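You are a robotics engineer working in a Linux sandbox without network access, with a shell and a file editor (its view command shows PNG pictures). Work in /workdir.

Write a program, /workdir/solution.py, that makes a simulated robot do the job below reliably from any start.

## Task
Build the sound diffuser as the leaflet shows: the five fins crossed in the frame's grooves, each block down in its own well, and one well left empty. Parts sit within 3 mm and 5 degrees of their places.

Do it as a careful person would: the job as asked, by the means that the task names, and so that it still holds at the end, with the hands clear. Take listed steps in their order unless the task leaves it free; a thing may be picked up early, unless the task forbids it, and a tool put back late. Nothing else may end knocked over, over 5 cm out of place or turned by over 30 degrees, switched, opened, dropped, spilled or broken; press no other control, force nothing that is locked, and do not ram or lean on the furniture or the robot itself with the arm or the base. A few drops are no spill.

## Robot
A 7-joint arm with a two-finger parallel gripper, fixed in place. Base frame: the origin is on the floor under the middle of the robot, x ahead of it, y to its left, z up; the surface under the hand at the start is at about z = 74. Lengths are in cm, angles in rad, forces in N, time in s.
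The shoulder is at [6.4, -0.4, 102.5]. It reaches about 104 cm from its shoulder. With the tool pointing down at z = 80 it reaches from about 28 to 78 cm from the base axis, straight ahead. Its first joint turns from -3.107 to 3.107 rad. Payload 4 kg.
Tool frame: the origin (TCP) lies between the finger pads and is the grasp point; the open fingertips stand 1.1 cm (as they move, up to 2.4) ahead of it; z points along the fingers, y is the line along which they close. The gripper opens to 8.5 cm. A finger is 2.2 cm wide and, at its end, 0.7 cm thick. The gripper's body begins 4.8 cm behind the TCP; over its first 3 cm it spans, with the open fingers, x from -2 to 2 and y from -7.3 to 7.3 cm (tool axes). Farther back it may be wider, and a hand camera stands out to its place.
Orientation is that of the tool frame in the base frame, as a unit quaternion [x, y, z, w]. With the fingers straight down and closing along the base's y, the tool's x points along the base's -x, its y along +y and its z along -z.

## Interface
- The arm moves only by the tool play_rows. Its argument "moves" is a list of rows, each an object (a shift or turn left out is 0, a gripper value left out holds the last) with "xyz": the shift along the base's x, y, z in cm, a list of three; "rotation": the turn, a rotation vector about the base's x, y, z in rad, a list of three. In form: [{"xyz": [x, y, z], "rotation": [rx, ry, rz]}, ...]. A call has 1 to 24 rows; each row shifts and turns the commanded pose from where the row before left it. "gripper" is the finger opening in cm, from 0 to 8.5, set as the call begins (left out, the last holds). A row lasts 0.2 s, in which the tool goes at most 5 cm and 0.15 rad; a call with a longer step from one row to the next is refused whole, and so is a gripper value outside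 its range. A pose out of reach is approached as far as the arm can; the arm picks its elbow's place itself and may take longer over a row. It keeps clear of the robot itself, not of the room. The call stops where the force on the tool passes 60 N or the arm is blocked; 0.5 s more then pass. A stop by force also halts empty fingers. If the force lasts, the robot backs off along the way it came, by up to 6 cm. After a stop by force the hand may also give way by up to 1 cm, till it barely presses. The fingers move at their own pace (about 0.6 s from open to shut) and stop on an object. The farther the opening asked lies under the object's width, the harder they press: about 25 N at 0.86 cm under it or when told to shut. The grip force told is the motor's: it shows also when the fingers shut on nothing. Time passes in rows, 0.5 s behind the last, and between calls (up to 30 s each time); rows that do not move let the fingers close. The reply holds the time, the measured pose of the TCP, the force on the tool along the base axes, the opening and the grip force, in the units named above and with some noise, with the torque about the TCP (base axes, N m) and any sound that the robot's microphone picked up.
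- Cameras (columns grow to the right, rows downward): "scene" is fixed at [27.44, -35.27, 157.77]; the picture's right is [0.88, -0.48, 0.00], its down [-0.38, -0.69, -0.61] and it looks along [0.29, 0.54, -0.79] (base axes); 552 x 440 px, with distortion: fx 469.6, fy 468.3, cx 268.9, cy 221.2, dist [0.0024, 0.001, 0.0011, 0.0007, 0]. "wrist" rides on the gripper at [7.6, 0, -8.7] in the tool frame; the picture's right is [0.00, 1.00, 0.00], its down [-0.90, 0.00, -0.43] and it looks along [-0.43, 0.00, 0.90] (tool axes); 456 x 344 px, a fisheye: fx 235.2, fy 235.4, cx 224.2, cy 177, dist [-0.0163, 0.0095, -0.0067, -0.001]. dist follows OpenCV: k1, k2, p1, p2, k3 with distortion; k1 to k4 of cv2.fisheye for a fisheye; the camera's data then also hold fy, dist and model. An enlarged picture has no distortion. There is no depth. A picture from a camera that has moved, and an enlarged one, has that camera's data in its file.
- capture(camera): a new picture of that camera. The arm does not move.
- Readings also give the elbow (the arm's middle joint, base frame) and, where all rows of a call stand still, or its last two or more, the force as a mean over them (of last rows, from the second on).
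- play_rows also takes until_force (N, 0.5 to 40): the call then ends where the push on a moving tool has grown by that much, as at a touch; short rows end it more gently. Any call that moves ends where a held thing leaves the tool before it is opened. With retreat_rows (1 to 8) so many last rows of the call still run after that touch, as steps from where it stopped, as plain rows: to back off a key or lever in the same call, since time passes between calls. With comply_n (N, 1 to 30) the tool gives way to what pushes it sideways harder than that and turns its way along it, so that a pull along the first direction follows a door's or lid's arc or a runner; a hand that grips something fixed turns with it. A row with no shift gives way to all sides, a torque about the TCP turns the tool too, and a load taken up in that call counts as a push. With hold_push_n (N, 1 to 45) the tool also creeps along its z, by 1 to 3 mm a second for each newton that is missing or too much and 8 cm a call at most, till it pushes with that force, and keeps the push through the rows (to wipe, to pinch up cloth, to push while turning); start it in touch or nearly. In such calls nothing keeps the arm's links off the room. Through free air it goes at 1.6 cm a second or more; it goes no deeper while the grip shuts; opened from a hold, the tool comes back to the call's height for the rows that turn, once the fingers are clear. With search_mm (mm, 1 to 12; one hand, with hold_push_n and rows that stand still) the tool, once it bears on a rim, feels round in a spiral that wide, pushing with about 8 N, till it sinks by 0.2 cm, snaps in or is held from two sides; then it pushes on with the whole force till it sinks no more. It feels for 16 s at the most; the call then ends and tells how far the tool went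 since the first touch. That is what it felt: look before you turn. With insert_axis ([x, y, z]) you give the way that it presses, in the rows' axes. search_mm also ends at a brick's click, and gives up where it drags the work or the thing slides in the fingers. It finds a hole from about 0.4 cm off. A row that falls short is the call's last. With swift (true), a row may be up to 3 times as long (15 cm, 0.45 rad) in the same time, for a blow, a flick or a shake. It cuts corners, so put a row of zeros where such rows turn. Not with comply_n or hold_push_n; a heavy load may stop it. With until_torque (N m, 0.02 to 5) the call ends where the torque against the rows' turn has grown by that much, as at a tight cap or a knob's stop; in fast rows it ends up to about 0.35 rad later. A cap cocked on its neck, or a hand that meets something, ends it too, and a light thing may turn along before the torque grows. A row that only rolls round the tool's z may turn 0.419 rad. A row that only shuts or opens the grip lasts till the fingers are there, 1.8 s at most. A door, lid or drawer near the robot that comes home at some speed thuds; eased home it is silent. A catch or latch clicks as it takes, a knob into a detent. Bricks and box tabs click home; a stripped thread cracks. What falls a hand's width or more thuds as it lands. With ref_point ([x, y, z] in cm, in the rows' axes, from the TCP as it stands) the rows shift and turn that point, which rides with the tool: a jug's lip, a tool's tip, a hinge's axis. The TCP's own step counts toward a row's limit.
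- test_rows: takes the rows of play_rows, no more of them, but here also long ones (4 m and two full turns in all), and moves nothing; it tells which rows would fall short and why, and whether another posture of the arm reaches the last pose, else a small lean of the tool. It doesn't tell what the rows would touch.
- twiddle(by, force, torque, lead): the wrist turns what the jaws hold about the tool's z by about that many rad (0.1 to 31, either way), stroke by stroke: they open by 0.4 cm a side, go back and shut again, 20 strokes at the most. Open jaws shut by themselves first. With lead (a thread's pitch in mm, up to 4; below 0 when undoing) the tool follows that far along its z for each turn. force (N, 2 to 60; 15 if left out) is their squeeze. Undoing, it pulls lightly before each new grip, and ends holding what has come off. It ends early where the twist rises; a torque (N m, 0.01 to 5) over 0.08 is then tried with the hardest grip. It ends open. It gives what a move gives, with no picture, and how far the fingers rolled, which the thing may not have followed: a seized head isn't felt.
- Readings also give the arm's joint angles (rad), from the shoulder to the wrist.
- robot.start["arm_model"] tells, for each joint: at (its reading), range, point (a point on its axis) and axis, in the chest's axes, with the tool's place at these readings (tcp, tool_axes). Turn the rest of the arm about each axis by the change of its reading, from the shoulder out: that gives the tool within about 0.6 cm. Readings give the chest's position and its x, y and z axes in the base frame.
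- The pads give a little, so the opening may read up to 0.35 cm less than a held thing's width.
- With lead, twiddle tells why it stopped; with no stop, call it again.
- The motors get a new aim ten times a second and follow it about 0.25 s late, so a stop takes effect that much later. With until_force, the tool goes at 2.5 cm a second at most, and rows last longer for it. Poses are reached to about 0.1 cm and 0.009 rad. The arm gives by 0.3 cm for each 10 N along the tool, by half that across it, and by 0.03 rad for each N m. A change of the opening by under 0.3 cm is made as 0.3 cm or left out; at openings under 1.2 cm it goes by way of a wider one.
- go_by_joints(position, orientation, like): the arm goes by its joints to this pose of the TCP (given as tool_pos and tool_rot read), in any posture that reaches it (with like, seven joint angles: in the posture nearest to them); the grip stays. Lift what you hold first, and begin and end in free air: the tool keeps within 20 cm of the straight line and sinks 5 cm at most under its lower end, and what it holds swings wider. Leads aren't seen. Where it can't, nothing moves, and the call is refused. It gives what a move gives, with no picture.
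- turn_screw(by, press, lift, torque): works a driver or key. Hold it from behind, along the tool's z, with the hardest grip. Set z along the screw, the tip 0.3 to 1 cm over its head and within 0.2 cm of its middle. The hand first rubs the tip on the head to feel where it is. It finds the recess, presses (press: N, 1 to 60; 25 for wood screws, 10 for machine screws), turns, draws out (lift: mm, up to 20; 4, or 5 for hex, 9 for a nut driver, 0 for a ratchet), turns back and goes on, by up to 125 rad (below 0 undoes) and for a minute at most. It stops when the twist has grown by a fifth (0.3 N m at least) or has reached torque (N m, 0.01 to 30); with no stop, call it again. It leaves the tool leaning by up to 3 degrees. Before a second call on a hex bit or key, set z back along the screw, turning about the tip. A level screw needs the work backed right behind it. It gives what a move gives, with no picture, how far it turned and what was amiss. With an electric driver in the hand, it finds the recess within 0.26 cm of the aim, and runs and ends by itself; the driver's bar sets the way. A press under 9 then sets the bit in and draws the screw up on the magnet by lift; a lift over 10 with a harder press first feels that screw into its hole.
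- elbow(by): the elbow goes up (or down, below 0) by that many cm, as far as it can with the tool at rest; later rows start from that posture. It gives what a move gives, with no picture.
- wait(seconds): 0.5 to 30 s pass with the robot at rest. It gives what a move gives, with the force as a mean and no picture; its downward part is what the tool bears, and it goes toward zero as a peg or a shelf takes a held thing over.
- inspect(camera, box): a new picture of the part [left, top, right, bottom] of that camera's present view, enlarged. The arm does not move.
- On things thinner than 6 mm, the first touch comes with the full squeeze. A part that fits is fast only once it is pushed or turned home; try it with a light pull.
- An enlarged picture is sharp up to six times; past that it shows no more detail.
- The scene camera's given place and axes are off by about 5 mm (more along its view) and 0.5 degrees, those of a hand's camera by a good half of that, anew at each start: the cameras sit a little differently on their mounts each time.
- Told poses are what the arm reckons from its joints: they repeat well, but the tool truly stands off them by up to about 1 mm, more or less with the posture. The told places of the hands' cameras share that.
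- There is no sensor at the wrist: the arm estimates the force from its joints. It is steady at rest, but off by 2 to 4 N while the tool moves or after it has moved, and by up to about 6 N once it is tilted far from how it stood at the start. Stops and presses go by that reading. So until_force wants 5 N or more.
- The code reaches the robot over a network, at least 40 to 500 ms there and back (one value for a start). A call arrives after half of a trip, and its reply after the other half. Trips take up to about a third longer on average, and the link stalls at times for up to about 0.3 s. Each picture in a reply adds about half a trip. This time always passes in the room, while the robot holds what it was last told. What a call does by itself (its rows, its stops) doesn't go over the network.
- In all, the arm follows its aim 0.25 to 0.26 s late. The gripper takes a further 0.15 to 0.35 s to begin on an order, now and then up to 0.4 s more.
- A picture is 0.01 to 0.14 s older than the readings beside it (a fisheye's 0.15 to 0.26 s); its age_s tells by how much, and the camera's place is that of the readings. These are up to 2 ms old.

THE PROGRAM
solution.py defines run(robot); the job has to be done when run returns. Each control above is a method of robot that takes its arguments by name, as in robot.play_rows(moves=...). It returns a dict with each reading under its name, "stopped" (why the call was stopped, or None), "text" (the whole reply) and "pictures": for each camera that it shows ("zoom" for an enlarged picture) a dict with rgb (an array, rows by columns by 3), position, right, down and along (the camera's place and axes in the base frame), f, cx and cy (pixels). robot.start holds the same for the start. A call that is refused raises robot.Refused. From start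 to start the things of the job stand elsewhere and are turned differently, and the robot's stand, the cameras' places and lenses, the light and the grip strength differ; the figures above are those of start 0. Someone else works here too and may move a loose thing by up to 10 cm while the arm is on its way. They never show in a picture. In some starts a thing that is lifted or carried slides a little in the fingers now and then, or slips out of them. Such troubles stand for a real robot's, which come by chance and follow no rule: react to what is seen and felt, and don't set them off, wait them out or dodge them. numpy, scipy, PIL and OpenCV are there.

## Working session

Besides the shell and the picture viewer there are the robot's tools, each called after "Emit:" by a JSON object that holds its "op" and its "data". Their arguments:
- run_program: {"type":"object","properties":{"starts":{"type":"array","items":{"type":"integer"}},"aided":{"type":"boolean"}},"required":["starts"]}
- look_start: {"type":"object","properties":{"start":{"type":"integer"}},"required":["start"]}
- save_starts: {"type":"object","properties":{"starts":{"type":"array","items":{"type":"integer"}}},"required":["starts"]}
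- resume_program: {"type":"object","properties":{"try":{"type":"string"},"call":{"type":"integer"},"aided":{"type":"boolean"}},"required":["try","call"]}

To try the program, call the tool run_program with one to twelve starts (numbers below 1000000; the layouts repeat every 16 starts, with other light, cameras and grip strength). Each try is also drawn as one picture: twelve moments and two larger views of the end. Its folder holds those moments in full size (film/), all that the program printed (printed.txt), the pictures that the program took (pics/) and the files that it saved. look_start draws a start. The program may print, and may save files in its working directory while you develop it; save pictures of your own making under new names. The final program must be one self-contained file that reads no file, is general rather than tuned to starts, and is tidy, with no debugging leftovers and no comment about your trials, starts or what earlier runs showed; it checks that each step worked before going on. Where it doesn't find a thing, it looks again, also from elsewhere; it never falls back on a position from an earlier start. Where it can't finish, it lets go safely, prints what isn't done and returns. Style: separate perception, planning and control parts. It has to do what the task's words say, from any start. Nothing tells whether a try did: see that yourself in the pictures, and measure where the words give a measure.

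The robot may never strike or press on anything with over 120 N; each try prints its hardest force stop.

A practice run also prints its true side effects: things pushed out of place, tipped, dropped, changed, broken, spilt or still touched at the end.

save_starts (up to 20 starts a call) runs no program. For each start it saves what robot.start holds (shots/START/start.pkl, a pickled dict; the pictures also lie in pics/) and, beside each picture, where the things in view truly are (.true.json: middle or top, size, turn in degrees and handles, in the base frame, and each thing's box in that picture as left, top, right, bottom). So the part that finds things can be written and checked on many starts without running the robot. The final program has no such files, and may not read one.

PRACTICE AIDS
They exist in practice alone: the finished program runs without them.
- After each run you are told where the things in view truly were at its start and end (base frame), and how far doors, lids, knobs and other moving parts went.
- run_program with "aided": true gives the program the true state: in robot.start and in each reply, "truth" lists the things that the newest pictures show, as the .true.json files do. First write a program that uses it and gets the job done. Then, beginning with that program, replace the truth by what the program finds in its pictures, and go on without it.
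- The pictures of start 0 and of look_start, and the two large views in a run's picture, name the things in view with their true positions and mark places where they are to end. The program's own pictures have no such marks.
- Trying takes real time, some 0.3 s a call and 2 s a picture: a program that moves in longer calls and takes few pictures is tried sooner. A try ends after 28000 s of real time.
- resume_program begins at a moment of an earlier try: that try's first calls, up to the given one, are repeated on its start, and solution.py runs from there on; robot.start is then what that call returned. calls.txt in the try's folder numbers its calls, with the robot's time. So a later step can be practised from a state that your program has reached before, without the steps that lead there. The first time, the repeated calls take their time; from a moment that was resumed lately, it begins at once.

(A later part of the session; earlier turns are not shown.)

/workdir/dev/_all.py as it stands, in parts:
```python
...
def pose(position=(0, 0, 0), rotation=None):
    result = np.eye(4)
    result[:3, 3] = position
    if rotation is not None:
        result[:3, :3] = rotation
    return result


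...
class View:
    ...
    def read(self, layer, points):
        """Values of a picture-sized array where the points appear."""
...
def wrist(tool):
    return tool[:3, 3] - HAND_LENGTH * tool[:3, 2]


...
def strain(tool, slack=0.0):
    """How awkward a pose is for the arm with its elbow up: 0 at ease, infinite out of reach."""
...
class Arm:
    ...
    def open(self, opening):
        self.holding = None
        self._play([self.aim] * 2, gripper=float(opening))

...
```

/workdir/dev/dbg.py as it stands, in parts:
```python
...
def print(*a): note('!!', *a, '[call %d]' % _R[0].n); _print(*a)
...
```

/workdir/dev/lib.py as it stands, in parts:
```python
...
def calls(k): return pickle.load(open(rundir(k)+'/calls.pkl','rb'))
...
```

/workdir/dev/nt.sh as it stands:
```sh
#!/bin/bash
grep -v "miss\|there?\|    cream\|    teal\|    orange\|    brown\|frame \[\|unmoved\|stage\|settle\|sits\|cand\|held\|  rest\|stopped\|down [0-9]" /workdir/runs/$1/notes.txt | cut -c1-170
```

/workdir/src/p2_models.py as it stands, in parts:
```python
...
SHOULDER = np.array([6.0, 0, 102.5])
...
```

Emit:
{"op": "run_program", "data": {"starts": [100,101,102,103,104,105,106,107,108,109,110,111], "aided": true}}

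```text
start 100: the program ran to its end; ended at 945 s after 543 calls; force stops 0; side effects: none; picture: runs/020_start100/film.png
truly, at the start (base frame, cm): long fin middle [49.7, -10.0, 76.2], turned -90.0 degrees; long fin middle [54.7, -10.0, 76.2], turned -90.0 degrees; short fin middle [59.7, -10.0, 76.2], turned -90.0 degrees; short fin middle [64.7, -10.0, 76.2], turned -90.0 degrees; short fin middle [69.7, -10.0, 76.2], turned -90.0 degrees; cream block middle [43.1, 50.8, 76.8], turned 172.0 degrees; cream block middle [44.6, 38.3, 77.2], turned 47.0 degrees; cream block middle [41.9, 25.1, 76.8], turned -157.0 degrees; orange block middle [51.5, 55.5, 77.3], turned 66.0 degrees; orange block middle [55.4, 41.2, 78.2], turned 94.0 degrees; orange block middle [57.0, 33.5, 78.2], turned -175.0 degrees; teal block middle [65.0, 44.6, 79.2], turned 100.0 degrees; teal block middle [63.9, 37.5, 79.2], turned -90.0 degrees; teal block middle [63.9, 30.0, 79.2], turned -90.0 degrees; brown block middle [77.2, 43.6, 80.2], turned -116.0 degrees; brown block middle [71.5, 37.5, 80.2], turned -90.0 degrees
truly, at the end (base frame, cm): long fin middle [62.9, 14.0, 77.0], turned 90.0 degrees; long fin middle [58.5, 14.0, 77.0], turned -90.0 degrees; short fin middle [60.7, 9.5, 77.0], turned 180.0 degrees; short fin middle [60.7, 13.9, 77.0], turned 180.0 degrees; short fin middle [60.7, 18.3, 77.0], turned 180.0 degrees; cream block middle [56.2, 20.5, 78.0], turned -180.0 degrees; cream block middle [56.3, 7.3, 78.0], turned 0.0 degrees; cream block middle [65.0, 16.1, 78.0], turned -90.0 degrees; orange block middle [65.1, 7.4, 79.0], turned 0.0 degrees; orange block middle [56.2, 11.8, 79.0], turned 180.0 degrees; orange block middle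 [60.7, 20.5, 79.0], turned -180.0 degrees; teal block middle [65.1, 20.5, 80.0], turned 90.0 degrees; teal block middle [60.6, 7.3, 80.0], turned 0.0 degrees; teal block middle [56.3, 16.2, 80.0], turned 0.0 degrees; brown block middle [65.1, 11.7, 81.0], turned -90.0 degrees; brown block middle [60.7, 16.1, 81.0], turned -90.0 degrees

start 101: the program ran to its end; ended at 959 s after 556 calls; force stops 0; side effects: none; picture: runs/020_start101/film.png
truly, at the start (base frame, cm): long fin middle [49.7, -10.0, 76.2], turned -90.0 degrees; long fin middle [54.7, -10.0, 76.2], turned -90.0 degrees; short fin middle [59.7, -10.0, 76.2], turned -90.0 degrees; short fin middle [64.7, -10.0, 76.2], turned -90.0 degrees; short fin middle [69.7, -10.0, 76.2], turned -90.0 degrees; cream block middle [50.2, 44.1, 77.2], turned 8.0 degrees; cream block middle [41.2, 36.7, 76.7], turned 72.0 degrees; cream block middle [48.2, 26.7, 77.2], turned -27.0 degrees; orange block middle [53.7, 52.6, 77.3], turned -65.0 degrees; orange block middle [56.3, 37.5, 78.2], turned -90.0 degrees; orange block middle [56.3, 30.0, 78.2], turned -90.0 degrees; teal block middle [67.0, 46.4, 79.2], turned 115.0 degrees; teal block middle [64.1, 38.7, 79.2], turned 138.0 degrees; teal block middle [63.9, 30.0, 79.2], turned -90.0 degrees; brown block middle [74.7, 46.5, 80.2], turned -89.0 degrees; brown block middle [71.2, 39.7, 80.2], turned 89.0 degrees
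truly, at the end (base frame, cm): long fin middle [62.9, 14.1, 77.0], turned 90.0 degrees; long fin middle [58.4, 14.1, 77.0], turned -90.0 degrees; short fin middle [60.7, 9.7, 77.0], turned 0.0 degrees; short fin middle [60.7, 14.1, 77.0], turned 0.0 degrees; short fin middle [60.6, 18.5, 77.0], turned -180.0 degrees; cream block middle [56.3, 7.4, 78.0], turned 0.0 degrees; cream block middle [65.1, 16.3, 78.0], turned 0.0 degrees; cream block middle [56.2, 20.7, 78.0], turned 0.0 degrees; orange block middle [65.1, 7.5, 79.0], turned 0.0 degrees; orange block middle [56.2, 11.9, 79.0], turned 1.0 degrees; orange block middle [60.6, 20.7, 79.0], turned -90.0 degrees; teal block middle [65.1, 20.7, 80.0], turned 90.0 degrees; teal block middle [60.7, 7.5, 80.0], turned 90.0 degrees; teal block middle [56.3, 16.2, 80.0], turned -89.0 degrees; brown block middle [65.1, 11.9, 81.0], turned 0.0 degrees; brown block middle [60.6, 16.3, 81.0], turned 90.0 degrees

start 102: the program ran to its end; ended at 1876 s after 911 calls; force stops 0; side effects: none; picture: runs/020_start102/film.png
truly, at the start (base frame, cm): long fin middle [49.7, -10.0, 76.2], turned -90.0 degrees; long fin middle [54.7, -10.0, 76.2], turned -90.0 degrees; short fin middle [59.7, -10.0, 76.2], turned -90.0 degrees; short fin middle [64.7, -10.0, 76.2], turned -90.0 degrees; short fin middle [69.7, -10.0, 76.2], turned -90.0 degrees; cream block middle [52.3, 56.5, 76.3], turned 159.0 degrees; cream block middle [39.7, 40.3, 75.9], turned 84.0 degrees; cream block middle [45.2, 27.1, 77.2], turned -62.0 degrees; orange block middle [56.3, 45.0, 78.2], turned -90.0 degrees; orange block middle [55.2, 37.1, 78.2], turned 85.0 degrees; orange block middle [57.8, 29.0, 78.2],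 turned 60.0 degrees; teal block middle [63.9, 45.0, 79.2], turned -90.0 degrees; teal block middle [63.9, 37.5, 79.2], turned -90.0 degrees; teal block middle [64.7, 31.0, 79.2], turned -37.0 degrees; brown block middle [73.2, 47.8, 80.2], turned 100.0 degrees; brown block middle [71.5, 37.5, 80.2], turned -90.0 degrees
truly, at the end (base frame, cm): long fin middle [62.8, 14.0, 77.0], turned 90.0 degrees; long fin middle [58.5, 14.0, 77.0], turned 90.0 degrees; short fin middle [60.6, 14.0, 77.0], turned 0.0 degrees; short fin middle [60.7, 9.5, 77.0], turned -180.0 degrees; short fin middle [60.7, 18.4, 77.0], turned 180.0 degrees; cream block middle [56.2, 20.6, 78.0], turned -180.0 degrees; cream block middle [65.0, 16.2, 78.0], turned -90.0 degrees; cream block middle [56.2, 7.3, 78.0], turned -90.0 degrees; orange block middle [56.3, 11.8, 79.0], turned 0.0 degrees; orange block middle [60.6, 20.6, 79.0], turned -89.0 degrees; orange block middle [65.0, 7.4, 79.0], turned 0.0 degrees; teal block middle [65.1, 20.5, 80.0], turned -90.0 degrees; teal block middle [60.7, 7.3, 80.0], turned -90.0 degrees; teal block middle [56.3, 16.1, 80.0], turned 0.0 degrees; brown block middle [65.1, 11.7, 81.0], turned 180.0 degrees; brown block middle [60.6, 16.2, 81.0], turned -90.0 degrees
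short fin (0,): the part slipped out of the fingers
short fin (2,): a move was refused: row 1 steps farther than a row can; nothing moved
orange block (1, 3): a orange part is not where it was
orange block (1, 3): the part slipped out of the fingers
orange block (1, 3): the arm fell short: None
teal block (0, 2): the part slipped out of the fingers

start 103: the program ran to its end; ended at 49 s after 21 calls; force stops 0; side effects: none; picture: runs/020_start103/film.png
truly, at the start (base frame, cm): long fin middle [54.7, -30.0, 76.2], turned -90.0 degrees; long fin middle [59.7, -30.0, 76.2], turned -90.0 degrees; short fin middle [64.7, -30.0, 76.2], turned -90.0 degrees; short fin middle [69.7, -30.0, 76.2], turned -90.0 degrees; short fin middle [74.7, -30.0, 76.2], turned -90.0 degrees; cream block middle [39.3, 26.3, 76.3], turned 125.0 degrees; cream block middle [47.1, 17.1, 76.9], turned 48.0 degrees; cream block middle [54.3, 7.0, 77.2], turned -78.0 degrees; orange block middle [50.9, 33.1, 77.3], turned -95.0 degrees; orange block middle [60.1, 20.1, 78.2], turned 87.0 degrees; orange block middle [61.4, 7.9, 78.2], turned -143.0 degrees; teal block middle [68.9, 25.0, 79.2], turned -90.0 degrees; teal block middle [68.9, 17.5, 79.2], turned -90.0 degrees; teal block middle [68.9, 10.0, 79.2], turned -90.0 degrees; brown block middle [74.7, 27.7, 80.2], turned -6.0 degrees; brown block middle [78.7, 20.5, 80.2], turned 163.0 degrees
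truly, at the end (base frame, cm): long fin middle [54.7, -30.0, 76.2], turned -90.0 degrees; long fin middle [59.7, -30.0, 76.2], turned -90.0 degrees; short fin middle [64.7, -30.0, 76.2], turned -90.0 degrees; short fin middle [69.7, -30.0, 76.2], turned -90.0 degrees; short fin middle [74.7, -30.0, 76.2], turned -90.0 degrees; cream block middle [39.3, 26.3, 76.3], turned 125.0 degrees; cream block middle [47.1, 17.1, 76.9], turned 48.0 degrees; cream block middle [54.3, 7.0, 77.2], turned -78.0 degrees; orange block middle [50.9, 33.1, 77.3], turned -95.0 degrees; orange block middle [60.1, 20.1, 78.2], turned 87.0 degrees; orange block middle [61.4, 7.9, 78.2], turned -143.0 degrees; teal block middle [68.9, 25.0, 79.2], turned -90.0 degrees; teal block middle [68.9, 17.5, 79.2], turned -90.0 degrees; teal block middle [68.9, 10.0, 79.2], turned -90.0 degrees; brown block middle [74.7, 27.7, 80.2], turned -6.0 degrees; brown block middle [78.7, 20.5, 80.2], turned 163.0 degrees
Stopped: could not measure the frame. Not done: everything.

start 104: the program ran to its end; ended at 1209 s after 563 calls; force stops 0; side effects: none; picture: runs/020_start104/film.png
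truly, at the start (base frame, cm): long fin middle [54.7, -25.0, 76.2], turned -90.0 degrees; long fin middle [59.7, -25.0, 76.2], turned -90.0 degrees; short fin middle [64.7, -25.0, 76.2], turned -90.0 degrees; short fin middle [69.7, -25.0, 76.2], turned -90.0 degrees; short fin middle [74.7, -25.0, 76.2], turned -90.0 degrees; cream block middle [49.9, 29.7, 77.2], turned 119.0 degrees; cream block middle [55.1, 21.4, 77.2], turned -9.0 degrees; cream block middle [46.9, 14.0, 76.8], turned 10.0 degrees; orange block middle [58.0, 32.2, 78.2], turned 91.0 degrees; orange block middle [61.3, 22.5, 78.2], turned -90.0 degrees; orange block middle [61.3, 15.0, 78.2], turned -90.0 degrees; teal block middle [68.9, 30.0, 79.2], turned -90.0 degrees; teal block middle [68.9, 22.5, 79.2], turned -90.0 degrees; teal block middle [68.9, 15.0, 79.2], turned -90.0 degrees; brown block middle [89.3, 34.7, 75.9], turned -179.0 degrees; brown block middle [74.1, 27.2, 80.2], turned 90.0 degrees
truly, at the end (base frame, cm): long fin middle [67.8, -1.0, 77.0], turned 90.0 degrees; long fin middle [63.4, -1.0, 77.0], turned 90.0 degrees; short fin middle [65.6, -1.0, 77.0], turned 0.0 degrees; short fin middle [65.6, -5.4, 77.0], turned 0.0 degrees; short fin middle [65.7, 3.4, 77.0], turned 180.0 degrees; cream block middle [61.2, -7.6, 78.0], turned 90.0 degrees; cream block middle [61.3, 5.6, 78.0], turned 0.0 degrees; cream block middle [70.1, 1.2, 78.0], turned 90.0 degrees; orange block middle [70.1, -7.6, 79.0], turned 0.0 degrees; orange block middle [61.2, -3.2, 79.0], turned 1.0 degrees; orange block middle [65.6, 5.6, 79.0], turned -90.0 degrees; teal block middle [61.2, 1.3, 80.0], turned 1.0 degrees; teal block middle [70.0, 5.6, 80.0], turned -90.0 degrees; teal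 block middle [65.6, -7.6, 80.0], turned -90.0 degrees; brown block middle [70.1, -3.2, 81.0], turned -88.0 degrees; brown block middle [65.6, 1.2, 81.0], turned 90.0 degrees
cream block (2, 2): a cream part is not where it was

start 105: the program ran to its end; ended at 1025 s after 551 calls; force stops 0; side effects: none; picture: runs/020_start105/film.png
truly, at the start (base frame, cm): long fin middle [49.7, -50.0, 76.2], turned -90.0 degrees; long fin middle [54.7, -50.0, 76.2], turned -90.0 degrees; short fin middle [59.7, -50.0, 76.2], turned -90.0 degrees; short fin middle [64.7, -50.0, 76.2], turned -90.0 degrees; short fin middle [69.7, -50.0, 76.2], turned -90.0 degrees; cream block middle [44.6, 7.3, 77.2], turned 36.0 degrees; cream block middle [49.3, -6.3, 77.2], turned 127.0 degrees; cream block middle [40.6, -8.4, 76.3], turned -180.0 degrees; orange block middle [56.3, 5.0, 78.2], turned -90.0 degrees; orange block middle [56.3, -2.5, 78.2], turned -90.0 degrees; orange block middle [56.3, -10.0, 78.2], turned -90.0 degrees; teal block middle [62.5, 4.2, 79.2], turned -162.0 degrees; teal block middle [63.9, -2.5, 79.2], turned -90.0 degrees; teal block middle [65.3, -11.6, 79.2], turned -118.0 degrees; brown block middle [80.0, 13.1, 76.4], turned 147.0 degrees; brown block middle [69.5, 0.0, 80.2], turned -179.0 degrees
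truly, at the end (base frame, cm): long fin middle [58.4, -26.0, 77.0], turned -90.0 degrees; long fin middle [62.9, -26.0, 77.0], turned 90.0 degrees; short fin middle [60.7, -30.4, 77.0], turned 0.0 degrees; short fin middle [60.6, -26.0, 77.0], turned -180.0 degrees; short fin middle [60.6, -21.6, 77.0], turned 0.0 degrees; cream block middle [56.2, -19.4, 78.0], turned 0.0 degrees; cream block middle [56.3, -32.6, 78.0], turned 90.0 degrees; cream block middle [65.1, -23.7, 78.0], turned -90.0 degrees; orange block middle [65.1, -32.6, 79.0], turned -90.0 degrees; orange block middle [56.2, -28.2, 79.0], turned 0.0 degrees; orange block middle [60.7, -19.4, 79.0], turned -90.0 degrees; teal block middle [60.7, -32.6, 80.0], turned -90.0 degrees; teal block middle [65.1, -19.4, 80.0], turned -91.0 degrees; teal block middle [56.3, -23.8, 80.0], turned -90.0 degrees; brown block middle [65.1, -28.2, 81.0], turned 180.0 degrees; brown block middle [60.6, -23.8, 81.0], turned 90.0 degrees

start 106: the program ran to its end; ended at 907 s after 545 calls; force stops 0; side effects: none; picture: runs/020_start106/film.png
truly, at the start (base frame, cm): long fin middle [49.7, -10.0, 76.2], turned -90.0 degrees; long fin middle [54.7, -10.0, 76.2], turned -90.0 degrees; short fin middle [59.7, -10.0, 76.2], turned -90.0 degrees; short fin middle [64.7, -10.0, 76.2], turned -90.0 degrees; short fin middle [69.7, -10.0, 76.2], turned -90.0 degrees; cream block middle [38.8, 49.3, 76.3], turned -155.0 degrees; cream block middle [42.6, 38.8, 77.0], turned 57.0 degrees; cream block middle [46.1, 21.1, 77.2], turned -120.0 degrees; orange block middle [56.3, 45.0, 78.2], turned -90.0 degrees; orange block middle [56.3, 37.5, 78.2], turned -90.0 degrees; orange block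 middle [56.3, 30.0, 78.2], turned -90.0 degrees; teal block middle [63.9, 45.0, 79.2], turned -90.0 degrees; teal block middle [65.5, 38.2, 79.2], turned -157.0 degrees; teal block middle [63.9, 30.0, 79.2], turned -90.0 degrees; brown block middle [71.9, 53.8, 78.9], turned 83.0 degrees; brown block middle [71.5, 37.5, 80.2], turned -90.0 degrees
truly, at the end (base frame, cm): long fin middle [62.9, 14.1, 77.0], turned 90.0 degrees; long fin middle [58.5, 14.1, 77.0], turned -90.0 degrees; short fin middle [60.7, 18.5, 77.0], turned -180.0 degrees; short fin middle [60.7, 14.0, 77.0], turned 0.0 degrees; short fin middle [60.7, 9.6, 77.0], turned 180.0 degrees; cream block middle [56.2, 7.4, 78.0], turned -180.0 degrees; cream block middle [65.1, 16.3, 78.0], turned 0.0 degrees; cream block middle [56.3, 20.7, 78.0], turned -180.0 degrees; orange block middle [65.1, 7.4, 79.0], turned -90.0 degrees; orange block middle [60.7, 20.6, 79.0], turned -89.0 degrees; orange block middle [56.3, 11.9, 79.0], turned 1.0 degrees; teal block middle [65.0, 20.7, 80.0], turned -90.0 degrees; teal block middle [60.7, 7.4, 80.0], turned -90.0 degrees; teal block middle [56.2, 16.2, 80.0], turned 0.0 degrees; brown block middle [65.0, 11.8, 81.0], turned 180.0 degrees; brown block middle [60.7, 16.2, 81.0], turned -90.0 degrees

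start 107: the program ran to its end; ended at 930 s after 549 calls; force stops 0; side effects: none; picture: runs/020_start107/film.png
truly, at the start (base frame, cm): long fin middle [49.7, -20.0, 76.2], turned -90.0 degrees; long fin middle [54.7, -20.0, 76.2], turned -90.0 degrees; short fin middle [59.7, -20.0, 76.2], turned -90.0 degrees; short fin middle [64.7, -20.0, 76.2], turned -90.0 degrees; short fin middle [69.7, -20.0, 76.2], turned -90.0 degrees; cream block middle [42.5, 46.1, 76.3], turned 152.0 degrees; cream block middle [30.2, 25.9, 76.3], turned -3.0 degrees; cream block middle [35.3, 13.8, 76.3], turned 74.0 degrees; orange block middle [53.0, 43.0, 75.9], turned -97.0 degrees; orange block middle [52.2, 28.6, 78.2], turned -68.0 degrees; orange block middle [56.3, 20.0, 78.2], turned -90.0 degrees; teal block middle [63.6, 37.9, 79.2], turned 65.0 degrees; teal block middle [63.9, 27.5, 79.2], turned -90.0 degrees; teal block middle [63.9, 20.0, 79.2], turned -90.0 degrees; brown block middle [73.9, 35.1, 80.2], turned -143.0 degrees; brown block middle [73.9, 28.0, 80.2], turned -116.0 degrees
truly, at the end (base frame, cm): long fin middle [62.8, 4.0, 77.0], turned 90.0 degrees; long fin middle [58.4, 4.0, 77.0], turned 90.0 degrees; short fin middle [60.6, -0.5, 77.0], turned 0.0 degrees; short fin middle [60.6, 3.9, 77.0], turned 0.0 degrees; short fin middle [60.6, 8.3, 77.0], turned 0.0 degrees; cream block middle [56.2, -2.7, 78.0], turned -180.0 degrees; cream block middle [65.1, 6.1, 78.0], turned 90.0 degrees; cream block middle [56.2, 10.5, 78.0], turned -180.0 degrees; orange block middle [65.0, -2.7, 79.0], turned -89.0 degrees; orange block middle [60.6, 10.5, 79.0], turned -90.0 degrees; orange block middle [56.2, 1.7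, 79.0], turned 0.0 degrees; teal block middle [65.0, 10.5, 80.0], turned 0.0 degrees; teal block middle [60.6, -2.7, 80.0], turned 180.0 degrees; teal block middle [56.2, 6.1, 80.0], turned -90.0 degrees; brown block middle [65.0, 1.7, 81.0], turned -89.0 degrees; brown block middle [60.7, 6.1, 81.0], turned -179.0 degrees

start 108: the program ran to its end; ended at 1178 s after 578 calls; force stops 0; side effects: none; picture: runs/020_start108/film.png
truly, at the start (base frame, cm): long fin middle [54.7, -30.0, 76.2], turned -90.0 degrees; long fin middle [59.7, -30.0, 76.2], turned -90.0 degrees; short fin middle [64.7, -30.0, 76.2], turned -90.0 degrees; short fin middle [69.7, -30.0, 76.2], turned -90.0 degrees; short fin middle [74.7, -30.0, 76.2], turned -90.0 degrees; cream block middle [42.0, 27.4, 76.3], turned -140.0 degrees; cream block middle [50.8, 15.7, 77.2], turned 126.0 degrees; cream block middle [52.2, 3.5, 77.2], turned -118.0 degrees; orange block middle [56.4, 24.6, 78.2], turned -54.0 degrees; orange block middle [61.3, 17.5, 78.2], turned -90.0 degrees; orange block middle [61.3, 10.0, 78.2], turned -90.0 degrees; teal block middle [68.9, 25.0, 79.2], turned -90.0 degrees; teal block middle [68.1, 17.0, 79.2], turned 158.0 degrees; teal block middle [66.8, 10.4, 79.2], turned 180.0 degrees; brown block middle [76.5, 25.0, 80.2], turned -90.0 degrees; brown block middle [76.5, 17.5, 80.2], turned -90.0 degrees
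truly, at the end (base frame, cm): long fin middle [67.9, -5.9, 77.0], turned 90.0 degrees; long fin middle [63.5, -5.9, 77.0], turned 90.0 degrees; short fin middle [65.7, -10.3, 77.0], turned 0.0 degrees; short fin middle [65.7, -5.9, 77.0], turned 0.0 degrees; short fin middle [65.7, -1.5, 77.0], turned -180.0 degrees; cream block middle [70.2, -3.8, 78.0], turned -90.0 degrees; cream block middle [61.3, 0.7, 78.0], turned 90.0 degrees; cream block middle [61.3, -12.5, 78.0], turned -90.0 degrees; orange block middle [61.3, -8.2, 79.0], turned 0.0 degrees; orange block middle [65.7, 0.7, 79.0], turned -90.0 degrees; orange block middle [70.2, -12.5, 79.0], turned -90.0 degrees; teal block middle [70.1, 0.7, 80.0], turned -90.0 degrees; teal block middle [65.7, -12.5, 80.0], turned -179.0 degrees; teal block middle [61.3, -3.7, 80.0], turned -180.0 degrees; brown block middle [70.2, -8.1, 81.0], turned 0.0 degrees; brown block middle [65.7, -3.7, 81.0], turned -90.0 degrees
cream block (2, 2): the part slipped out of the fingers

start 109: the program ran to its end; ended at 850 s after 537 calls; force stops 0; side effects: none; picture: runs/020_start109/film.png
truly, at the start (base frame, cm): long fin middle [49.7, -10.0, 76.2], turned -90.0 degrees; long fin middle [54.7, -10.0, 76.2], turned -90.0 degrees; short fin middle [59.7, -10.0, 76.2], turned -90.0 degrees; short fin middle [64.7, -10.0, 76.2], turned -90.0 degrees; short fin middle [69.7, -10.0, 76.2], turned -90.0 degrees; cream block middle [36.0, 43.7, 76.3], turned -140.0 degrees; cream block middle [45.1, 37.6, 77.2], turned 85.0 degrees; cream block middle [48.5, 19.7, 77.2], turned -28.0 degrees; orange block middle [56.3, 45.0, 78.2], turned -90.0 degrees; orange block middle [51.6, 36.7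, 78.2], turned -85.0 degrees; orange block middle [58.3, 30.9, 78.2], turned -118.0 degrees; teal block middle [63.9, 45.0, 79.2], turned -90.0 degrees; teal block middle [63.9, 37.5, 79.2], turned -90.0 degrees; teal block middle [65.7, 31.1, 79.2], turned -55.0 degrees; brown block middle [76.9, 44.9, 80.2], turned -135.0 degrees; brown block middle [71.5, 37.5, 80.2], turned -90.0 degrees
truly, at the end (base frame, cm): long fin middle [62.9, 14.1, 77.0], turned 90.0 degrees; long fin middle [58.4, 14.0, 77.0], turned -90.0 degrees; short fin middle [60.7, 9.7, 77.0], turned 0.0 degrees; short fin middle [60.6, 14.1, 77.0], turned 0.0 degrees; short fin middle [60.6, 18.5, 77.0], turned 0.0 degrees; cream block middle [56.3, 7.4, 78.0], turned -180.0 degrees; cream block middle [56.2, 20.7, 78.0], turned 90.0 degrees; cream block middle [65.0, 16.3, 78.0], turned 0.0 degrees; orange block middle [56.2, 11.8, 79.0], turned 0.0 degrees; orange block middle [60.5, 20.7, 79.0], turned -90.0 degrees; orange block middle [65.1, 7.5, 79.0], turned -180.0 degrees; teal block middle [65.1, 20.6, 80.0], turned -90.0 degrees; teal block middle [60.6, 7.5, 80.0], turned -90.0 degrees; teal block middle [56.2, 16.3, 80.0], turned -90.0 degrees; brown block middle [65.1, 11.9, 81.0], turned -90.0 degrees; brown block middle [60.6, 16.3, 81.0], turned -90.0 degrees

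start 110: the program ran to its end; ended at 1017 s after 601 calls; force stops 0; side effects: none; picture: runs/020_start110/film.png
truly, at the start (base frame, cm): long fin middle [49.7, -10.0, 76.2], turned -90.0 degrees; long fin middle [54.7, -10.0, 76.2], turned -90.0 degrees; short fin middle [59.7, -10.0, 76.2], turned -90.0 degrees; short fin middle [64.7, -10.0, 76.2], turned -90.0 degrees; short fin middle [69.7, -10.0, 76.2], turned -90.0 degrees; cream block middle [38.4, 44.9, 76.3], turned -63.0 degrees; cream block middle [39.4, 36.2, 76.3], turned -32.0 degrees; cream block middle [49.0, 35.1, 77.2], turned -9.0 degrees; orange block middle [45.6, 52.7, 77.3], turned -81.0 degrees; orange block middle [56.3, 37.5, 78.2], turned -90.0 degrees; orange block middle [56.7, 28.2, 78.2], turned 73.0 degrees; teal block middle [63.9, 45.0, 79.2], turned -90.0 degrees; teal block middle [63.9, 37.5, 79.2], turned -90.0 degrees; teal block middle [63.9, 30.0, 79.2], turned -90.0 degrees; brown block middle [71.3, 47.9, 80.2], turned -45.0 degrees; brown block middle [73.5, 37.1, 80.2], turned -72.0 degrees
truly, at the end (base frame, cm): long fin middle [62.8, 14.1, 77.0], turned 90.0 degrees; long fin middle [58.4, 14.1, 77.0], turned -90.0 degrees; short fin middle [60.6, 9.7, 77.0], turned -180.0 degrees; short fin middle [60.6, 14.1, 77.0], turned -180.0 degrees; short fin middle [60.6, 18.5, 77.0], turned 0.0 degrees; cream block middle [56.3, 7.4, 78.0], turned -90.0 degrees; cream block middle [56.3, 20.7, 78.0], turned 0.0 degrees; cream block middle [65.0, 16.3, 78.0], turned 0.0 degrees; orange block middle [60.6, 20.7, 79.0], turned -90.0 degrees; orange block middle [56.3, 11.9, 79.0], turned 0.0 degrees; orange block middle [65.0,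 7.5, 79.0], turned 90.0 degrees; teal block middle [65.1, 20.7, 80.0], turned -90.0 degrees; teal block middle [56.3, 16.3, 80.0], turned -89.0 degrees; teal block middle [60.7, 7.5, 80.0], turned -180.0 degrees; brown block middle [65.0, 11.9, 81.0], turned -90.0 degrees; brown block middle [60.7, 16.4, 81.0], turned -90.0 degrees
cream block (0, 0): the fingers did not close on the part

start 111: the program ran to its end; ended at 977 s after 561 calls; force stops 0; side effects: none; picture: runs/020_start111/film.png
truly, at the start (base frame, cm): long fin middle [49.7, -40.0, 76.2], turned -90.0 degrees; long fin middle [54.7, -40.0, 76.2], turned -90.0 degrees; short fin middle [59.7, -40.0, 76.2], turned -90.0 degrees; short fin middle [64.7, -40.0, 76.2], turned -90.0 degrees; short fin middle [69.7, -40.0, 76.2], turned -90.0 degrees; cream block middle [37.2, 16.6, 76.3], turned 33.0 degrees; cream block middle [48.7, 7.5, 77.2], turned -90.0 degrees; cream block middle [41.2, 1.8, 76.7], turned 46.0 degrees; orange block middle [48.3, 27.1, 77.3], turned 12.0 degrees; orange block middle [56.0, 11.1, 78.2], turned 66.0 degrees; orange block middle [56.3, 0.0, 78.2], turned -90.0 degrees; teal block middle [63.9, 15.0, 79.2], turned -90.0 degrees; teal block middle [66.3, 7.7, 79.2], turned -3.0 degrees; teal block middle [63.2, -2.0, 79.2], turned 0.0 degrees; brown block middle [71.6, 17.0, 80.2], turned 0.0 degrees; brown block middle [73.7, 7.2, 80.2], turned -134.0 degrees
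truly, at the end (base frame, cm): long fin middle [58.5, -15.9, 77.0], turned 90.0 degrees; long fin middle [62.9, -15.9, 77.0], turned 90.0 degrees; short fin middle [60.8, -20.4, 77.0], turned 0.0 degrees; short fin middle [60.8, -15.9, 77.0], turned -180.0 degrees; short fin middle [60.8, -11.5, 77.0], turned -180.0 degrees; cream block middle [56.4, -9.3, 78.0], turned 90.0 degrees; cream block middle [56.4, -22.6, 78.0], turned 180.0 degrees; cream block middle [65.2, -13.7, 78.0], turned 90.0 degrees; orange block middle [60.8, -9.3, 79.0], turned 90.0 degrees; orange block middle [56.4, -18.2, 79.0], turned -180.0 degrees; orange block middle [65.1, -22.6, 79.0], turned -91.0 degrees; teal block middle [65.1, -9.3, 80.0], turned -90.0 degrees; teal block middle [60.8, -22.6, 80.0], turned -1.0 degrees; teal block middle [56.4, -13.8, 80.0], turned 0.0 degrees; brown block middle [60.7, -13.8, 81.0], turned 0.0 degrees; brown block middle [65.1, -18.1, 81.0], turned 180.0 degrees
cream block (0, 0): a orange part is not where it was
```

```bash
cd /workdir; cat runs/020_start103/notes.txt; ls runs/020_start103/pics; cat runs/020_start103/calls.txt | cut -c1-150; python3 dev/sm.py '020*'
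```

```text
frame [65.99 -5.72 76.99] 0.48 5 mount [-0.16 -0.53  0.95]
!! Stopped: could not measure the frame. Not done: everything. [call 15]
calls 21 time 39 cpu 4
000_scene.json
000_scene.png
000_wrist.json
000_wrist.png
001_scene.json
001_scene.png
005_wrist.json
005_wrist.png
008_zoom.json
008_zoom.png
010_zoom.json
010_zoom.png
013_zoom.json
013_zoom.png
017_zoom.json
017_zoom.png
020_zoom.json
020_zoom.png
1 0.1 s capture
2 10.4 s go_by_joints
3 13.3 s play_rows
4 13.3 s capture
5 16.8 s play_rows
6 16.8 s inspect
7 21.4 s play_rows
8 21.5 s inspect
9 24.6 s play_rows
10 24.7 s inspect
11 30.2 s play_rows
12 33.0 s play_rows
13 33.1 s inspect
14 36.6 s play_rows
15 36.7 s inspect
16 38.4 s play_rows
17 40.5 s play_rows
18 41.3 s play_rows
19 46.7 s play_rows
20 47.6 s play_rows
21 48.5 s go_by_joints
020_start100 calls 543 time 1577 cpu 146 frame 0.58/0.82 scene 0.80/0.83 held 0.62/0.69 settle -0.07/-0.03 sits 0.55/0.71 there 0.47/0.75 2v 0
     [11/16] l l-10 s s s c c15~ c-15 o~ o o7 t7~ t7~ t15 b15 b-38
020_start101 calls 556 time 1646 cpu 156 frame 0.62/0.83 scene 0.81/0.83 held 0.62/0.71 settle -0.10/-0.02 sits 0.55/0.72 there 0.51/0.72 2v 0
     [11/16] l l-10 s s s c c c-7 o o o-15 t t7 t15x.1 b15 b-38
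020_start102 calls 910 time 2476 cpu 414 frame 0.62/0.76 scene 0.79/0.82 held 0.51/0.65 settle -0.06/-0.03 sits 0.57/0.71 there 0.05/0.68 2v 6
     [11/16] l~ l-10 s <the part slipped out of the fingers [call 130]> [11/14]~ s s sP [11/12] s-10P^ <a move was refused: row 1 steps farther than a row can; nothing moved >^ [11/12]~ s@-3P s-10@5 c c7~ c-53P c-7 o o <a orange part is not where it was [call 513]> [11/7] o68P <the part slipped out of the fingers [call 546]> [11/7] o68P^^ <the arm fell short: None [call 583]> [11/7] o-7 tP o-60P~ o-7 t <the part slipped out of the fingers [call 714]> [11/5] t t7 t15 b15 b-30x.1
020_start103 calls 21 time 39 cpu 4  2v 0
     <could not measure the frame. Not done: everything. [call 15]>
020_start104 calls 563 time 1962 cpu 179 frame 0.62/0.76 scene 0.64/0.71 held 0.55/0.60 settle -0.05/-0.02 sits 0.55/0.65 there 0.08/0.67 2v 0
     [11/16] l l s s s-10 c c c-22 <a cream part is not where it was [call 293]> [11/9] c-7 o o o t7 t t b7 b-38
020_start105 calls 551 time 1650 cpu 147 frame 0.70/0.83 scene 0.75/0.79 held 0.53/0.67 settle -0.15/-0.03 sits 0.63/0.72 there 0.45/0.67 2v 0
     [11/16] l~ l s10 s-20 s40~ c-7 c-7 c-15 o o o t7 t~ t b b-30x
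020_start106 calls 545 time 1620 cpu 140 frame 0.55/0.76 scene 0.78/0.81 held 0.54/0.62 settle -0.05/-0.03 sits 0.60/0.70 there 0.38/0.64 2v 1
     [11/16] l l-10 s s s c c-7 c-7 o o o t t7 t15 b15 b-75P b
020_start107 calls 549 time 1562 cpu 141 frame 0.76/0.83 scene 0.77/0.81 held 0.64/0.69 settle -0.09/-0.03 sits 0.64/0.70 there 0.36/0.67 2v 0
     [11/16] l l s s s c c-15 c-15 o o o-38 t7 t t7 b7 b15
020_start108 calls 578 time 1856 cpu 182 frame 0.69/0.79 scene 0.73/0.79 held 0.59/0.65 settle -0.08/-0.04 sits 0.63/0.69 there 0.43/0.66 2v 0
     [11/16] l l s s s-20 c c c-7 <the part slipped out of the fingers [call 295]> [11/9] c-7 o o o t7 t t b7 b15
020_start109 calls 537 time 1502 cpu 149 frame 0.73/0.80 scene 0.80/0.83 held 0.54/0.66 settle -0.05/-0.03 sits 0.65/0.72 there 0.37/0.70 2v 0
     [11/16] l l-10 s s s c c c o o o7 t t7 t15 b15 b-30
020_start110 calls 601 time 1587 cpu 152 frame 0.64/0.82 scene 0.80/0.82 held 0.63/0.69 settle -0.07/-0.03 sits 0.63/0.73 there 0.47/0.75 2v 1
     [11/16] l~ l-10 s s s c <the fingers did not close on the part [call 242]> [11/11] c c c o~ ox.1 o t7~ t t15 b15 b22P~ b
020_start111 calls 561 time 1666 cpu 179 frame 0.55/0.76 scene 0.80/0.83 held 0.54/0.62 settle -0.09/-0.03 sits 0.58/0.69 there 0.01/0.67 2v 0
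     [11/16] l l s s-10 s-20 c-7 <a orange part is not where it was [call 242]> [11/11] c-7 c-15 c-22 o o o-7 t7 t t b b7
```

```bash
cd /workdir; cat dev/lib.py; dev/nt.sh 020_start102
```

```text
import glob,pickle,os,time
_src=''.join(open(f).read() for f in sorted(glob.glob('/workdir/src/p*.py')))
open('/workdir/dev/_all.py','w').write(_src)
exec(compile(_src,'/workdir/dev/_all.py','exec'))
np.set_printoptions(precision=3,suppress=True,linewidth=200)
def draw(view,shape,T,im=None,scale=2,col=(0,255,0),blockers=()):
    if im is None: im=cv2.resize(view.rgb[...,::-1].astype(np.uint8),None,fx=scale,fy=scale,interpolation=cv2.INTER_CUBIC)
    s=EdgeSearch(view,shape,T,0.1,blockers)
    if s.count:
        s.match(T,0.045)
        for p,m in zip(view.project(s.start),s.merit):
            q=(p+.5)*scale-.5
            cv2.circle(im,(int(q[0]*16),int(q[1]*16)),16,col if m>.25 else (0,0,255),-1,cv2.LINE_AA,4)
    return im
def wire(view,box,im,scale=2,col=(255,0,255)):
    c=box.corners()
    for i in range(8):
        for j in (1,2,4):
            if not i&j:
                p=((view.project(np.linspace(c[i],c[i|j],6))+.5)*scale-.5)
                cv2.polylines(im,[(p*16).astype(np.int32)],False,col,1,cv2.LINE_AA,4)
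    return im
def big(view,scale=2): return cv2.resize(view.rgb[...,::-1].astype(np.uint8),None,fx=scale,fy=scale,interpolation=cv2.INTER_CUBIC)
def sheet(ims,cols,name='a'):
    h=max(i.shape[0] for i in ims); w=max(i.shape[1] for i in ims)
    out=np.zeros((h*((len(ims)+cols-1)//cols),w*cols,3),np.uint8)
    for k,i in enumerate(ims): out[k//cols*h:k//cols*h+i.shape[0],k%cols*w:k%cols*w+i.shape[1]]=i if i.ndim==3 else i[...,None]
    cv2.imwrite(f'/workdir/pics/{name}.png',out)
SURVEYS=sorted(glob.glob('/workdir/runs/00[56]_*/log.pkl'))
def load(f):
    L=pickle.load(open(f,'rb'))
    fins=[t['centre'] for t in L[0][3] if 'fin' in t['name']]
    return L,pose([max(f[0] for f in fins)-9,fins[0][1]+24,78.1])
def truth_blocks(L):
    d={}
    for t,p,r,tr in L:
        for x in tr or []:
            if 'block' in x['name']: d[(x['name'],tuple(np.round(x['centre'],0)))]=x
    return list(d.values())
def calib(L,F):
    return calibrate_mount([WV(p,None,8.5) for t,p,r,tr in L if t=='frame'],shifted(F,.15*Z))[:2]

def WV(p,mount,opening):
    told=View(p).camera; tool=told@inverse(CAMERA_ON_HAND)
    return View(p,mount,[b.grown(.2).moved(tool) for b in finger_boxes(round(opening,1))+HAND_BODY[:1]])
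def _un(x):
    if isinstance(x,tuple) and len(x)==3 and x[0]=='@':
        cls=globals()[x[1]]; d={k:_un(v) for k,v in x[2].items()}
        if cls is Room: d['placed']={Slot(k[0],tuple(k[1])):v for k,v in d['placed'].items()}
        if cls is Slot: d['index']=tuple(d['index'])
        return cls(**d)
    if isinstance(x,dict): return {k:_un(v) for k,v in x.items()}
    if isinstance(x,list): return [_un(v) for v in x]
    return x
def _view(d):
    v=View.__new__(View); v.__dict__.update(d); v.rgb=v.rgb.astype(np.float32); v.hand=[Box(*b) for b in v.hand]; v.likeness={}; return v
def rundir(k): return sorted(glob.glob(f'/workdir/runs/{k}'))[-1]
def log(k,tag=None): return [(t,[_view(d) for d in vs],_un(e),tr,n) for t,vs,e,tr,n in pickle.load(open(rundir(k)+'/log.pkl','rb')) if tag in (None,t)]
def calls(k): return pickle.load(open(rundir(k)+'/calls.pkl','rb'))
def note(*a): pass
def keep(*a): pass
COL={'teal':(255,255,0),'orange':(0,140,255),'brown':(255,0,255),'cream':(255,255,255),'dark':(0,160,0)}
def lk(v): return np.clip(sum(v.likeness[k][...,None]*np.array(c) for k,c in COL.items())*v.clear[...,None]+40*(1-v.clear[...,None]),0,255).astype(np.uint8)
scene [-0.13 -0.59 -1.27] 0.82 291
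leaflet [25.92 -2.62  9.28] 0.67 [True, True]
survey 11 16 clutter 42 spots 92
    long [49.53 -9.93 76.11] 0 0.41
    short [ 69.74 -10.25  76.11] 0 0.4
    long [ 54.63 -10.08  76.11] 0 0.38
    short [ 64.71 -10.19  76.11] 0 0.45
    short [ 59.75 -10.13  76.11] 0 0.42
long fin (0,) long [ 54.63 -10.08  76.11] pitch 0 at [0.   0.   1.64] cost 0.4  
  crooked [-0.07  0.82 -0.61  1.41  0.5   1.07  0.94]
long fin (1,) long [49.53 -9.93 76.11] pitch -10 at [0.42 0.   2.  ] cost 0.7  
short fin (0,) short [ 69.74 -10.25  76.11] pitch 0 at [0.   0.   1.64] cost 0.4  
!! short fin (0,): the part slipped out of the fingers [call 130]
survey 11 14 clutter 42 spots 92
    short [ 68.55 -10.2   75.66] 121 0.44
    short [ 59.73 -10.14  76.11] 0 0.45
    short [ 64.68 -10.19  76.11] 0 0.48
    examined [ 68.55 -10.2   75.66] 0.44 [ 68.52 -10.04  75.72] 0.6 [0.17 0.03] 3
  crooked [-0.87  0.75 -0.59  1.64 -0.02  0.61  0.96]
short fin (0,) short [ 64.68 -10.19  76.11] pitch 0 at [0.   0.   1.64] cost 0.4  
short fin (1,) short [ 59.73 -10.14  76.11] pitch 0 at [0.   0.   1.64] cost 0.4  
short fin (2,) short [ 68.52 -10.04  75.72] pitch 0 at [ 0.    1.24 -0.77] cost 3.0 PARK [31.72 29.14 75.5 ]
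    set down [-0.01  0.01 -0.58]
survey 11 12 clutter 43 spots 92
    short [31.62 29.29 75.21] 180 0.48
    examined [31.62 29.29 75.21] 0.48 [31.68 29.15 75.3 ] 0.8 [0.18 0.  ] 3
short fin (2,) short [31.68 29.15 75.21] pitch -10 at [-0.03 -0.   -2.  ] cost 1.0 PARK [28.78 47.2  75.78]
    set down [ 0.01  0.01 -0.69]
      off aim [38.26  0.61] [ 1.38  1.19  0.29  0.45  0.09  2.05 -0.71]
!! short fin (2,): a move was refused: row 1 steps farther than a row can; nothing moved [call 301]
      off aim [2.33 0.01] [ 1.4   1.17  0.36  0.47  0.04  2.04 -0.69]
survey 11 12 clutter 44 spots 89
    short [28.49 48.04 74.11] 90 0.57
    examined [28.49 48.04 74.11] 0.57 [28.43 47.88 74.15] 0.8 [0.18 0.04] 3
  crooked [ 0.05  1.   -1.01  1.56  0.3   0.94  1.25]
short fin (2,) short [28.43 47.88 74.11] pitch 0 at [-3.41  2.1   0.  ] cost 2.3 PARK [64.79 30.92 83.61]
    set down [-0.11 -0.11  0.35]
short fin (2,) short [64.69 30.81 83.96] pitch -10 at [4.92 0.   2.  ] cost 4.0  
cream block (0, 0) cream [45.22 27.09 77.11] pitch 0 at [0.   0.   3.38] cost 0.6  
cream block (0, 3) cream [52.52 56.66 76.21] pitch 7 at [-0.19  0.    3.36] cost 0.8  
  crooked [-0.09  0.79 -0.72  1.43  0.41  1.04  0.92]
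cream block (2, 2) cream [39.66 40.47 75.86] pitch -53 at [1.17 0.   0.99] cost 1.8 PARK [37.68 29.15 76.21]
    set down [-0.09 -0.01  0.31]
cream block (2, 2) cream [37.59 29.15 76.21] pitch -7 at [0.19 0.   3.36] cost 0.7  
orange block (0, 1) orange [56.48 45.01 78.11] pitch 0 at [0.   0.   2.88] cost 0.0  
orange block (1, 3) orange [55.24 37.08 78.11] pitch 0 at [0.   0.   2.88] cost 0.0  
!! orange block (1, 3): a orange part is not where it was [call 513]
survey 11 7 clutter 42 spots 92
orange block (1, 3) orange [54.31 32.36 76.76] pitch 68 at [-1.36  0.    0.87] cost 2.6 PARK [37.73 32.09 77.21]
!! orange block (1, 3): the part slipped out of the fingers [call 546]
survey 11 7 clutter 42 spots 92
orange block (1, 3) orange [47.26 28.1  76.76] pitch 68 at [-1.36  0.    0.87] cost 2.4 PARK [34.75 35.1  77.21]
      off aim [1.39 0.03] [ 1.54  1.31  0.47  1.09  0.38  1.67 -2.4 ]
      off aim [1.07 0.02] [ 1.55  1.28  0.45  1.13  0.36  1.6  -2.41]
!! orange block (1, 3): the arm fell short: None [call 583]
    set down [ 0.16 -0.25 -0.5 ]
survey 11 7 clutter 42 spots 84
orange block (1, 3) orange [37.8  31.98 77.21] pitch -7 at [0.19 0.   2.86] cost 0.2  
orange block (2, 0) teal [64.75 30.95 79.11] pitch 0 at [0.   0.   3.88] cost 0.0 PARK [31.76 38.12 78.21]
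    set down [-0.04 -0.03  0.2 ]
orange block (2, 0) orange [62.24 26.83 76.76] pitch -60 at [1.28 0.   3.24] cost 3.9 PARK [37.7  26.09 77.21]
    set down [-0.06 -0.11  0.12]
  crooked [-0.23  0.96 -0.4   1.8  -0.68  1.09 -0.61]
orange block (2, 0) orange [37.64 25.98 77.21] pitch -7 at [0.19 0.   2.86] cost 0.2  
teal block (0, 2) teal [31.72 38.1  78.21] pitch 0 at [0.   0.   3.88] cost 0.0  
      SOUND heard: thud
!! teal block (0, 2): the part slipped out of the fingers [call 714]
survey 11 5 clutter 42 spots 81
teal block (0, 2) teal [31.63 38.38 78.21] pitch 0 at [0.   0.   3.88] cost 0.0  
teal block (1, 0) teal [63.99 37.41 79.11] pitch 7 at [-0.19  0.    3.86] cost 0.7  
teal block (2, 3) teal [64.07 44.92 79.11] pitch 15 at [-0.38  0.    3.8 ] cost 0.4  
brown block (1, 2) brown [71.65 37.46 80.11] pitch 15 at [-0.38  0.    4.8 ] cost 1.0  
brown block (2, 1) brown [73.43 47.85 80.11] pitch -30 at [0.74 0.   4.57] cost 1.6  
calls 910 time 2476 cpu 414
```

```bash
cd /workdir; python3 - <<'E'
exec(open('dev/lib.py').read())
C=calls('020_start102')
for c in C:
    if 285<=c[0]<=308 or 575<=c[0]<=590:
        T=pose(c[3],Rotation.from_quat(c[4]).as_matrix())
        print(c[0],c[1],c[2],np.array(c[3]),'z',T[:3,2],'span %.1f'%np.linalg.norm(wrist(T)-SHOULDER),np.array(c[5]),c[8],c[9],'strain %.2f'%strain(T))
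E
sed -n 296,304p runs/020_start102/calls.txt
```

```text
285 play_rows 11 [36.99 28.63 91.02] z [-0.257 -0.201 -0.945] span 55.2 [ 0.471  0.691 -0.443  1.449  0.213  1.391  0.899] 8.48 None strain 0.00
287 play_rows 10 [28.13 26.32 89.67] z [ 0.31  -0.079 -0.947] span 35.4 [ 0.932  0.284 -0.274  2.166  0.606  0.754  0.208] 8.48 None strain 0.00
289 play_rows 2 [28.09 26.28 89.66] z [ 0.317 -0.076 -0.945] span 35.2 [ 0.937  0.283 -0.272  2.173  0.614  0.75   0.195] 2.24 None strain 0.00
290 play_rows 15 [32.13 29.88 82.21] z [-0.088 -0.151 -0.985] span 46.2 [ 0.74   0.639 -0.194  1.805  0.176  0.89   0.005] 2.24 None strain 0.00
291 play_rows 11 [31.74 29.11 77.24] z [-0.09  -0.152 -0.984] span 44.5 [ 0.75   0.724 -0.171  1.866  0.204  0.745 -0.016] 2.24 None strain 0.00
292 play_rows 5 [31.72 29.1  77.24] z [-0.09  -0.152 -0.984] span 44.5 [ 0.75   0.724 -0.171  1.866  0.204  0.745 -0.016] 0.4 None strain 0.00
293 play_rows 4 [31.72 29.08 79.24] z [-0.091 -0.15  -0.984] span 44.8 [ 0.744  0.682 -0.182  1.855  0.194  0.798 -0.007] 0.4 None strain 0.00
294 play_rows 14 [28.18 48.19 79.41] z [ 0.134 -0.59  -0.797] span 68.9 [ 1.344  1.241  0.133  0.724  0.19   1.749 -0.815] 0.4 None strain 0.00
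295 play_rows 2 [28.19 48.22 78.39] z [ 0.141 -0.586 -0.798] span 68.7 [ 1.347  1.25   0.134  0.737  0.19   1.724 -0.827] 0.4 None strain 0.00
296 play_rows 10 [28.17 48.23 76.64] z [ 0.139 -0.592 -0.794] span 68.9 [ 1.347  1.281  0.133  0.724  0.187  1.71  -0.833] 0.4 stopped in row 9: the force on the tool changed by as much as was asked; the commanded pose now lies on the row's line, as far along as the tool got strain 0.00
297 play_rows 1 [28.16 48.23 76.73] z [ 0.14  -0.59  -0.795] span 68.8 [ 1.347  1.279  0.133  0.726  0.187  1.71  -0.833] 0.4 None strain 0.00
298 play_rows 2 [28.18 48.22 76.76] z [ 0.138 -0.589 -0.796] span 68.8 [ 1.347  1.278  0.133  0.728  0.187  1.71  -0.833] 1.2 None strain 0.00
299 play_rows 8 [27.62 50.57 79.89] z [ 0.141 -0.59  -0.795] span 71.0 [ 1.353  1.316  0.136  0.532  0.185  1.869 -0.81 ] 1.2 None strain 0.33
300 play_rows 2 [27.62 50.55 79.88] z [ 0.139 -0.59  -0.795] span 71.0 [ 1.353  1.316  0.136  0.532  0.185  1.869 -0.81 ] 8.52 None strain 0.33
301 play_rows 24 [27.61 50.47 91.07] z [ 0.144 -0.579 -0.803] span 71.8 [ 1.381  1.194  0.295  0.449  0.091  2.049 -0.707] 8.52 None strain inf
302 play_rows 2 [27.63 50.45 91.02] z [ 0.143 -0.58  -0.802] span 71.8 [ 1.379  1.196  0.295  0.447  0.091  2.051 -0.707] 8.52 None strain inf
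303 play_rows 7 [27.26 50.48 92.08] z [ 0.146 -0.568 -0.81 ] span 71.6 [ 1.401  1.169  0.356  0.473  0.045  2.042 -0.695] 8.52 None strain inf
304 play_rows 1 [27.26 50.47 92.21] z [ 0.146 -0.568 -0.81 ] span 71.6 [ 1.4    1.169  0.356  0.469  0.044  2.046 -0.693] 8.52 None strain inf
305 play_rows 24 [ 48.54  10.91 104.61] z [-0.003 -0.004 -1.   ] span 55.1 [ 0.592  0.335  0.485  1.482 -0.154  1.367  0.152] 8.52 None strain 0.00
306 go_by_joints 0 [ 48.57  10.97 104.52] z [-0.006 -0.001 -1.   ] span 55.1 [ 0.068  0.34  -0.258  1.459  0.087  1.358 -0.08 ] 8.52 None strain 0.00
307 play_rows 2 [ 48.57  10.97 104.52] z [-0.006 -0.001 -1.   ] span 55.1 [ 0.07   0.34  -0.257  1.459  0.087  1.358 -0.08 ] 8.52 None strain 0.00
308 play_rows 14 [59.34 -2.63 99.82] z [-0.021 -0.277 -0.961] span 60.7 [-0.042  0.623 -0.278  1.204  0.435  1.428  0.735] 8.52 None strain 0.00
575 play_rows 23 [50.08 28.48 82.68] z [-0.381 -0.053 -0.923] span 64.1 [ 0.389  1.016 -0.244  1.03   0.049  1.477 -0.426] 5.72 None strain 0.00
576 play_rows 10 [48.16 28.13 78.03] z [-0.381 -0.056 -0.923] span 61.8 [ 0.384  1.04  -0.26   1.152  0.068  1.333 -0.44 ] 5.72 None strain 0.00
577 play_rows 5 [48.18 28.16 78.08] z [-0.381 -0.053 -0.923] span 61.8 [ 0.382  1.038 -0.26   1.152  0.068  1.333 -0.44 ] 3.88 None strain 0.00
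578 play_rows 4 [48.26 28.15 80.14] z [-0.381 -0.053 -0.923] span 62.0 [ 0.382  1.011 -0.262  1.14   0.063  1.37  -0.442] 3.88 None strain 0.00
579 play_rows 24 [34.54 35.94 81.41] z [ 0.467 -0.808 -0.36 ] span 63.3 [ 1.545  1.309  0.466  1.087  0.382  1.667 -2.396] 3.88 None strain 0.42
580 play_rows 1 [34.06 36.28 80.14] z [ 0.464 -0.799 -0.381] span 63.4 [ 1.546  1.319  0.456  1.08   0.367  1.649 -2.407] 3.88 None strain 0.42
583 play_rows 2 [34.17 35.95 80.18] z [ 0.463 -0.784 -0.414] span 62.5 [ 1.546  1.285  0.45   1.133  0.365  1.599 -2.407] 3.88 None strain 0.42
584 play_rows 4 [34.12 35.67 81.83] z [ 0.455 -0.786 -0.419] span 62.1 [ 1.546  1.248  0.452  1.155  0.368  1.607 -2.384] 3.88 None strain 0.41
585 play_rows 24 [36.12 33.69 83.74] z [-0.177 -0.243 -0.954] span 55.5 [ 0.681  0.806 -0.312  1.44   0.239  1.241 -0.335] 3.88 None strain 0.00
586 play_rows 24 [38.3  31.57 83.74] z [-0.786  0.47  -0.401] span 59.5 [-0.183  1.513 -1.208  1.244  0.218  1.454  1.881] 3.88 None strain 0.43
587 play_rows 3 [38.27 31.52 81.69] z [-0.786  0.468 -0.403] span 59.7 [-0.18   1.541 -1.19   1.236  0.236  1.443  1.902] 3.88 None strain 0.44
590 play_rows 2 [38.43 31.5  81.36] z [-0.798  0.464 -0.384] span 60.4 [-0.171  1.562 -1.19   1.208  0.234  1.47   1.918] 3.88 None strain 0.44
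296 667.1 s play_rows
297 668.0 s play_rows
298 669.4 s play_rows
299 671.6 s play_rows
300 673.6 s play_rows
301 675.9 s play_rows
302 677.0 s play_rows
303 678.2 s play_rows
304 679.1 s play_rows
```

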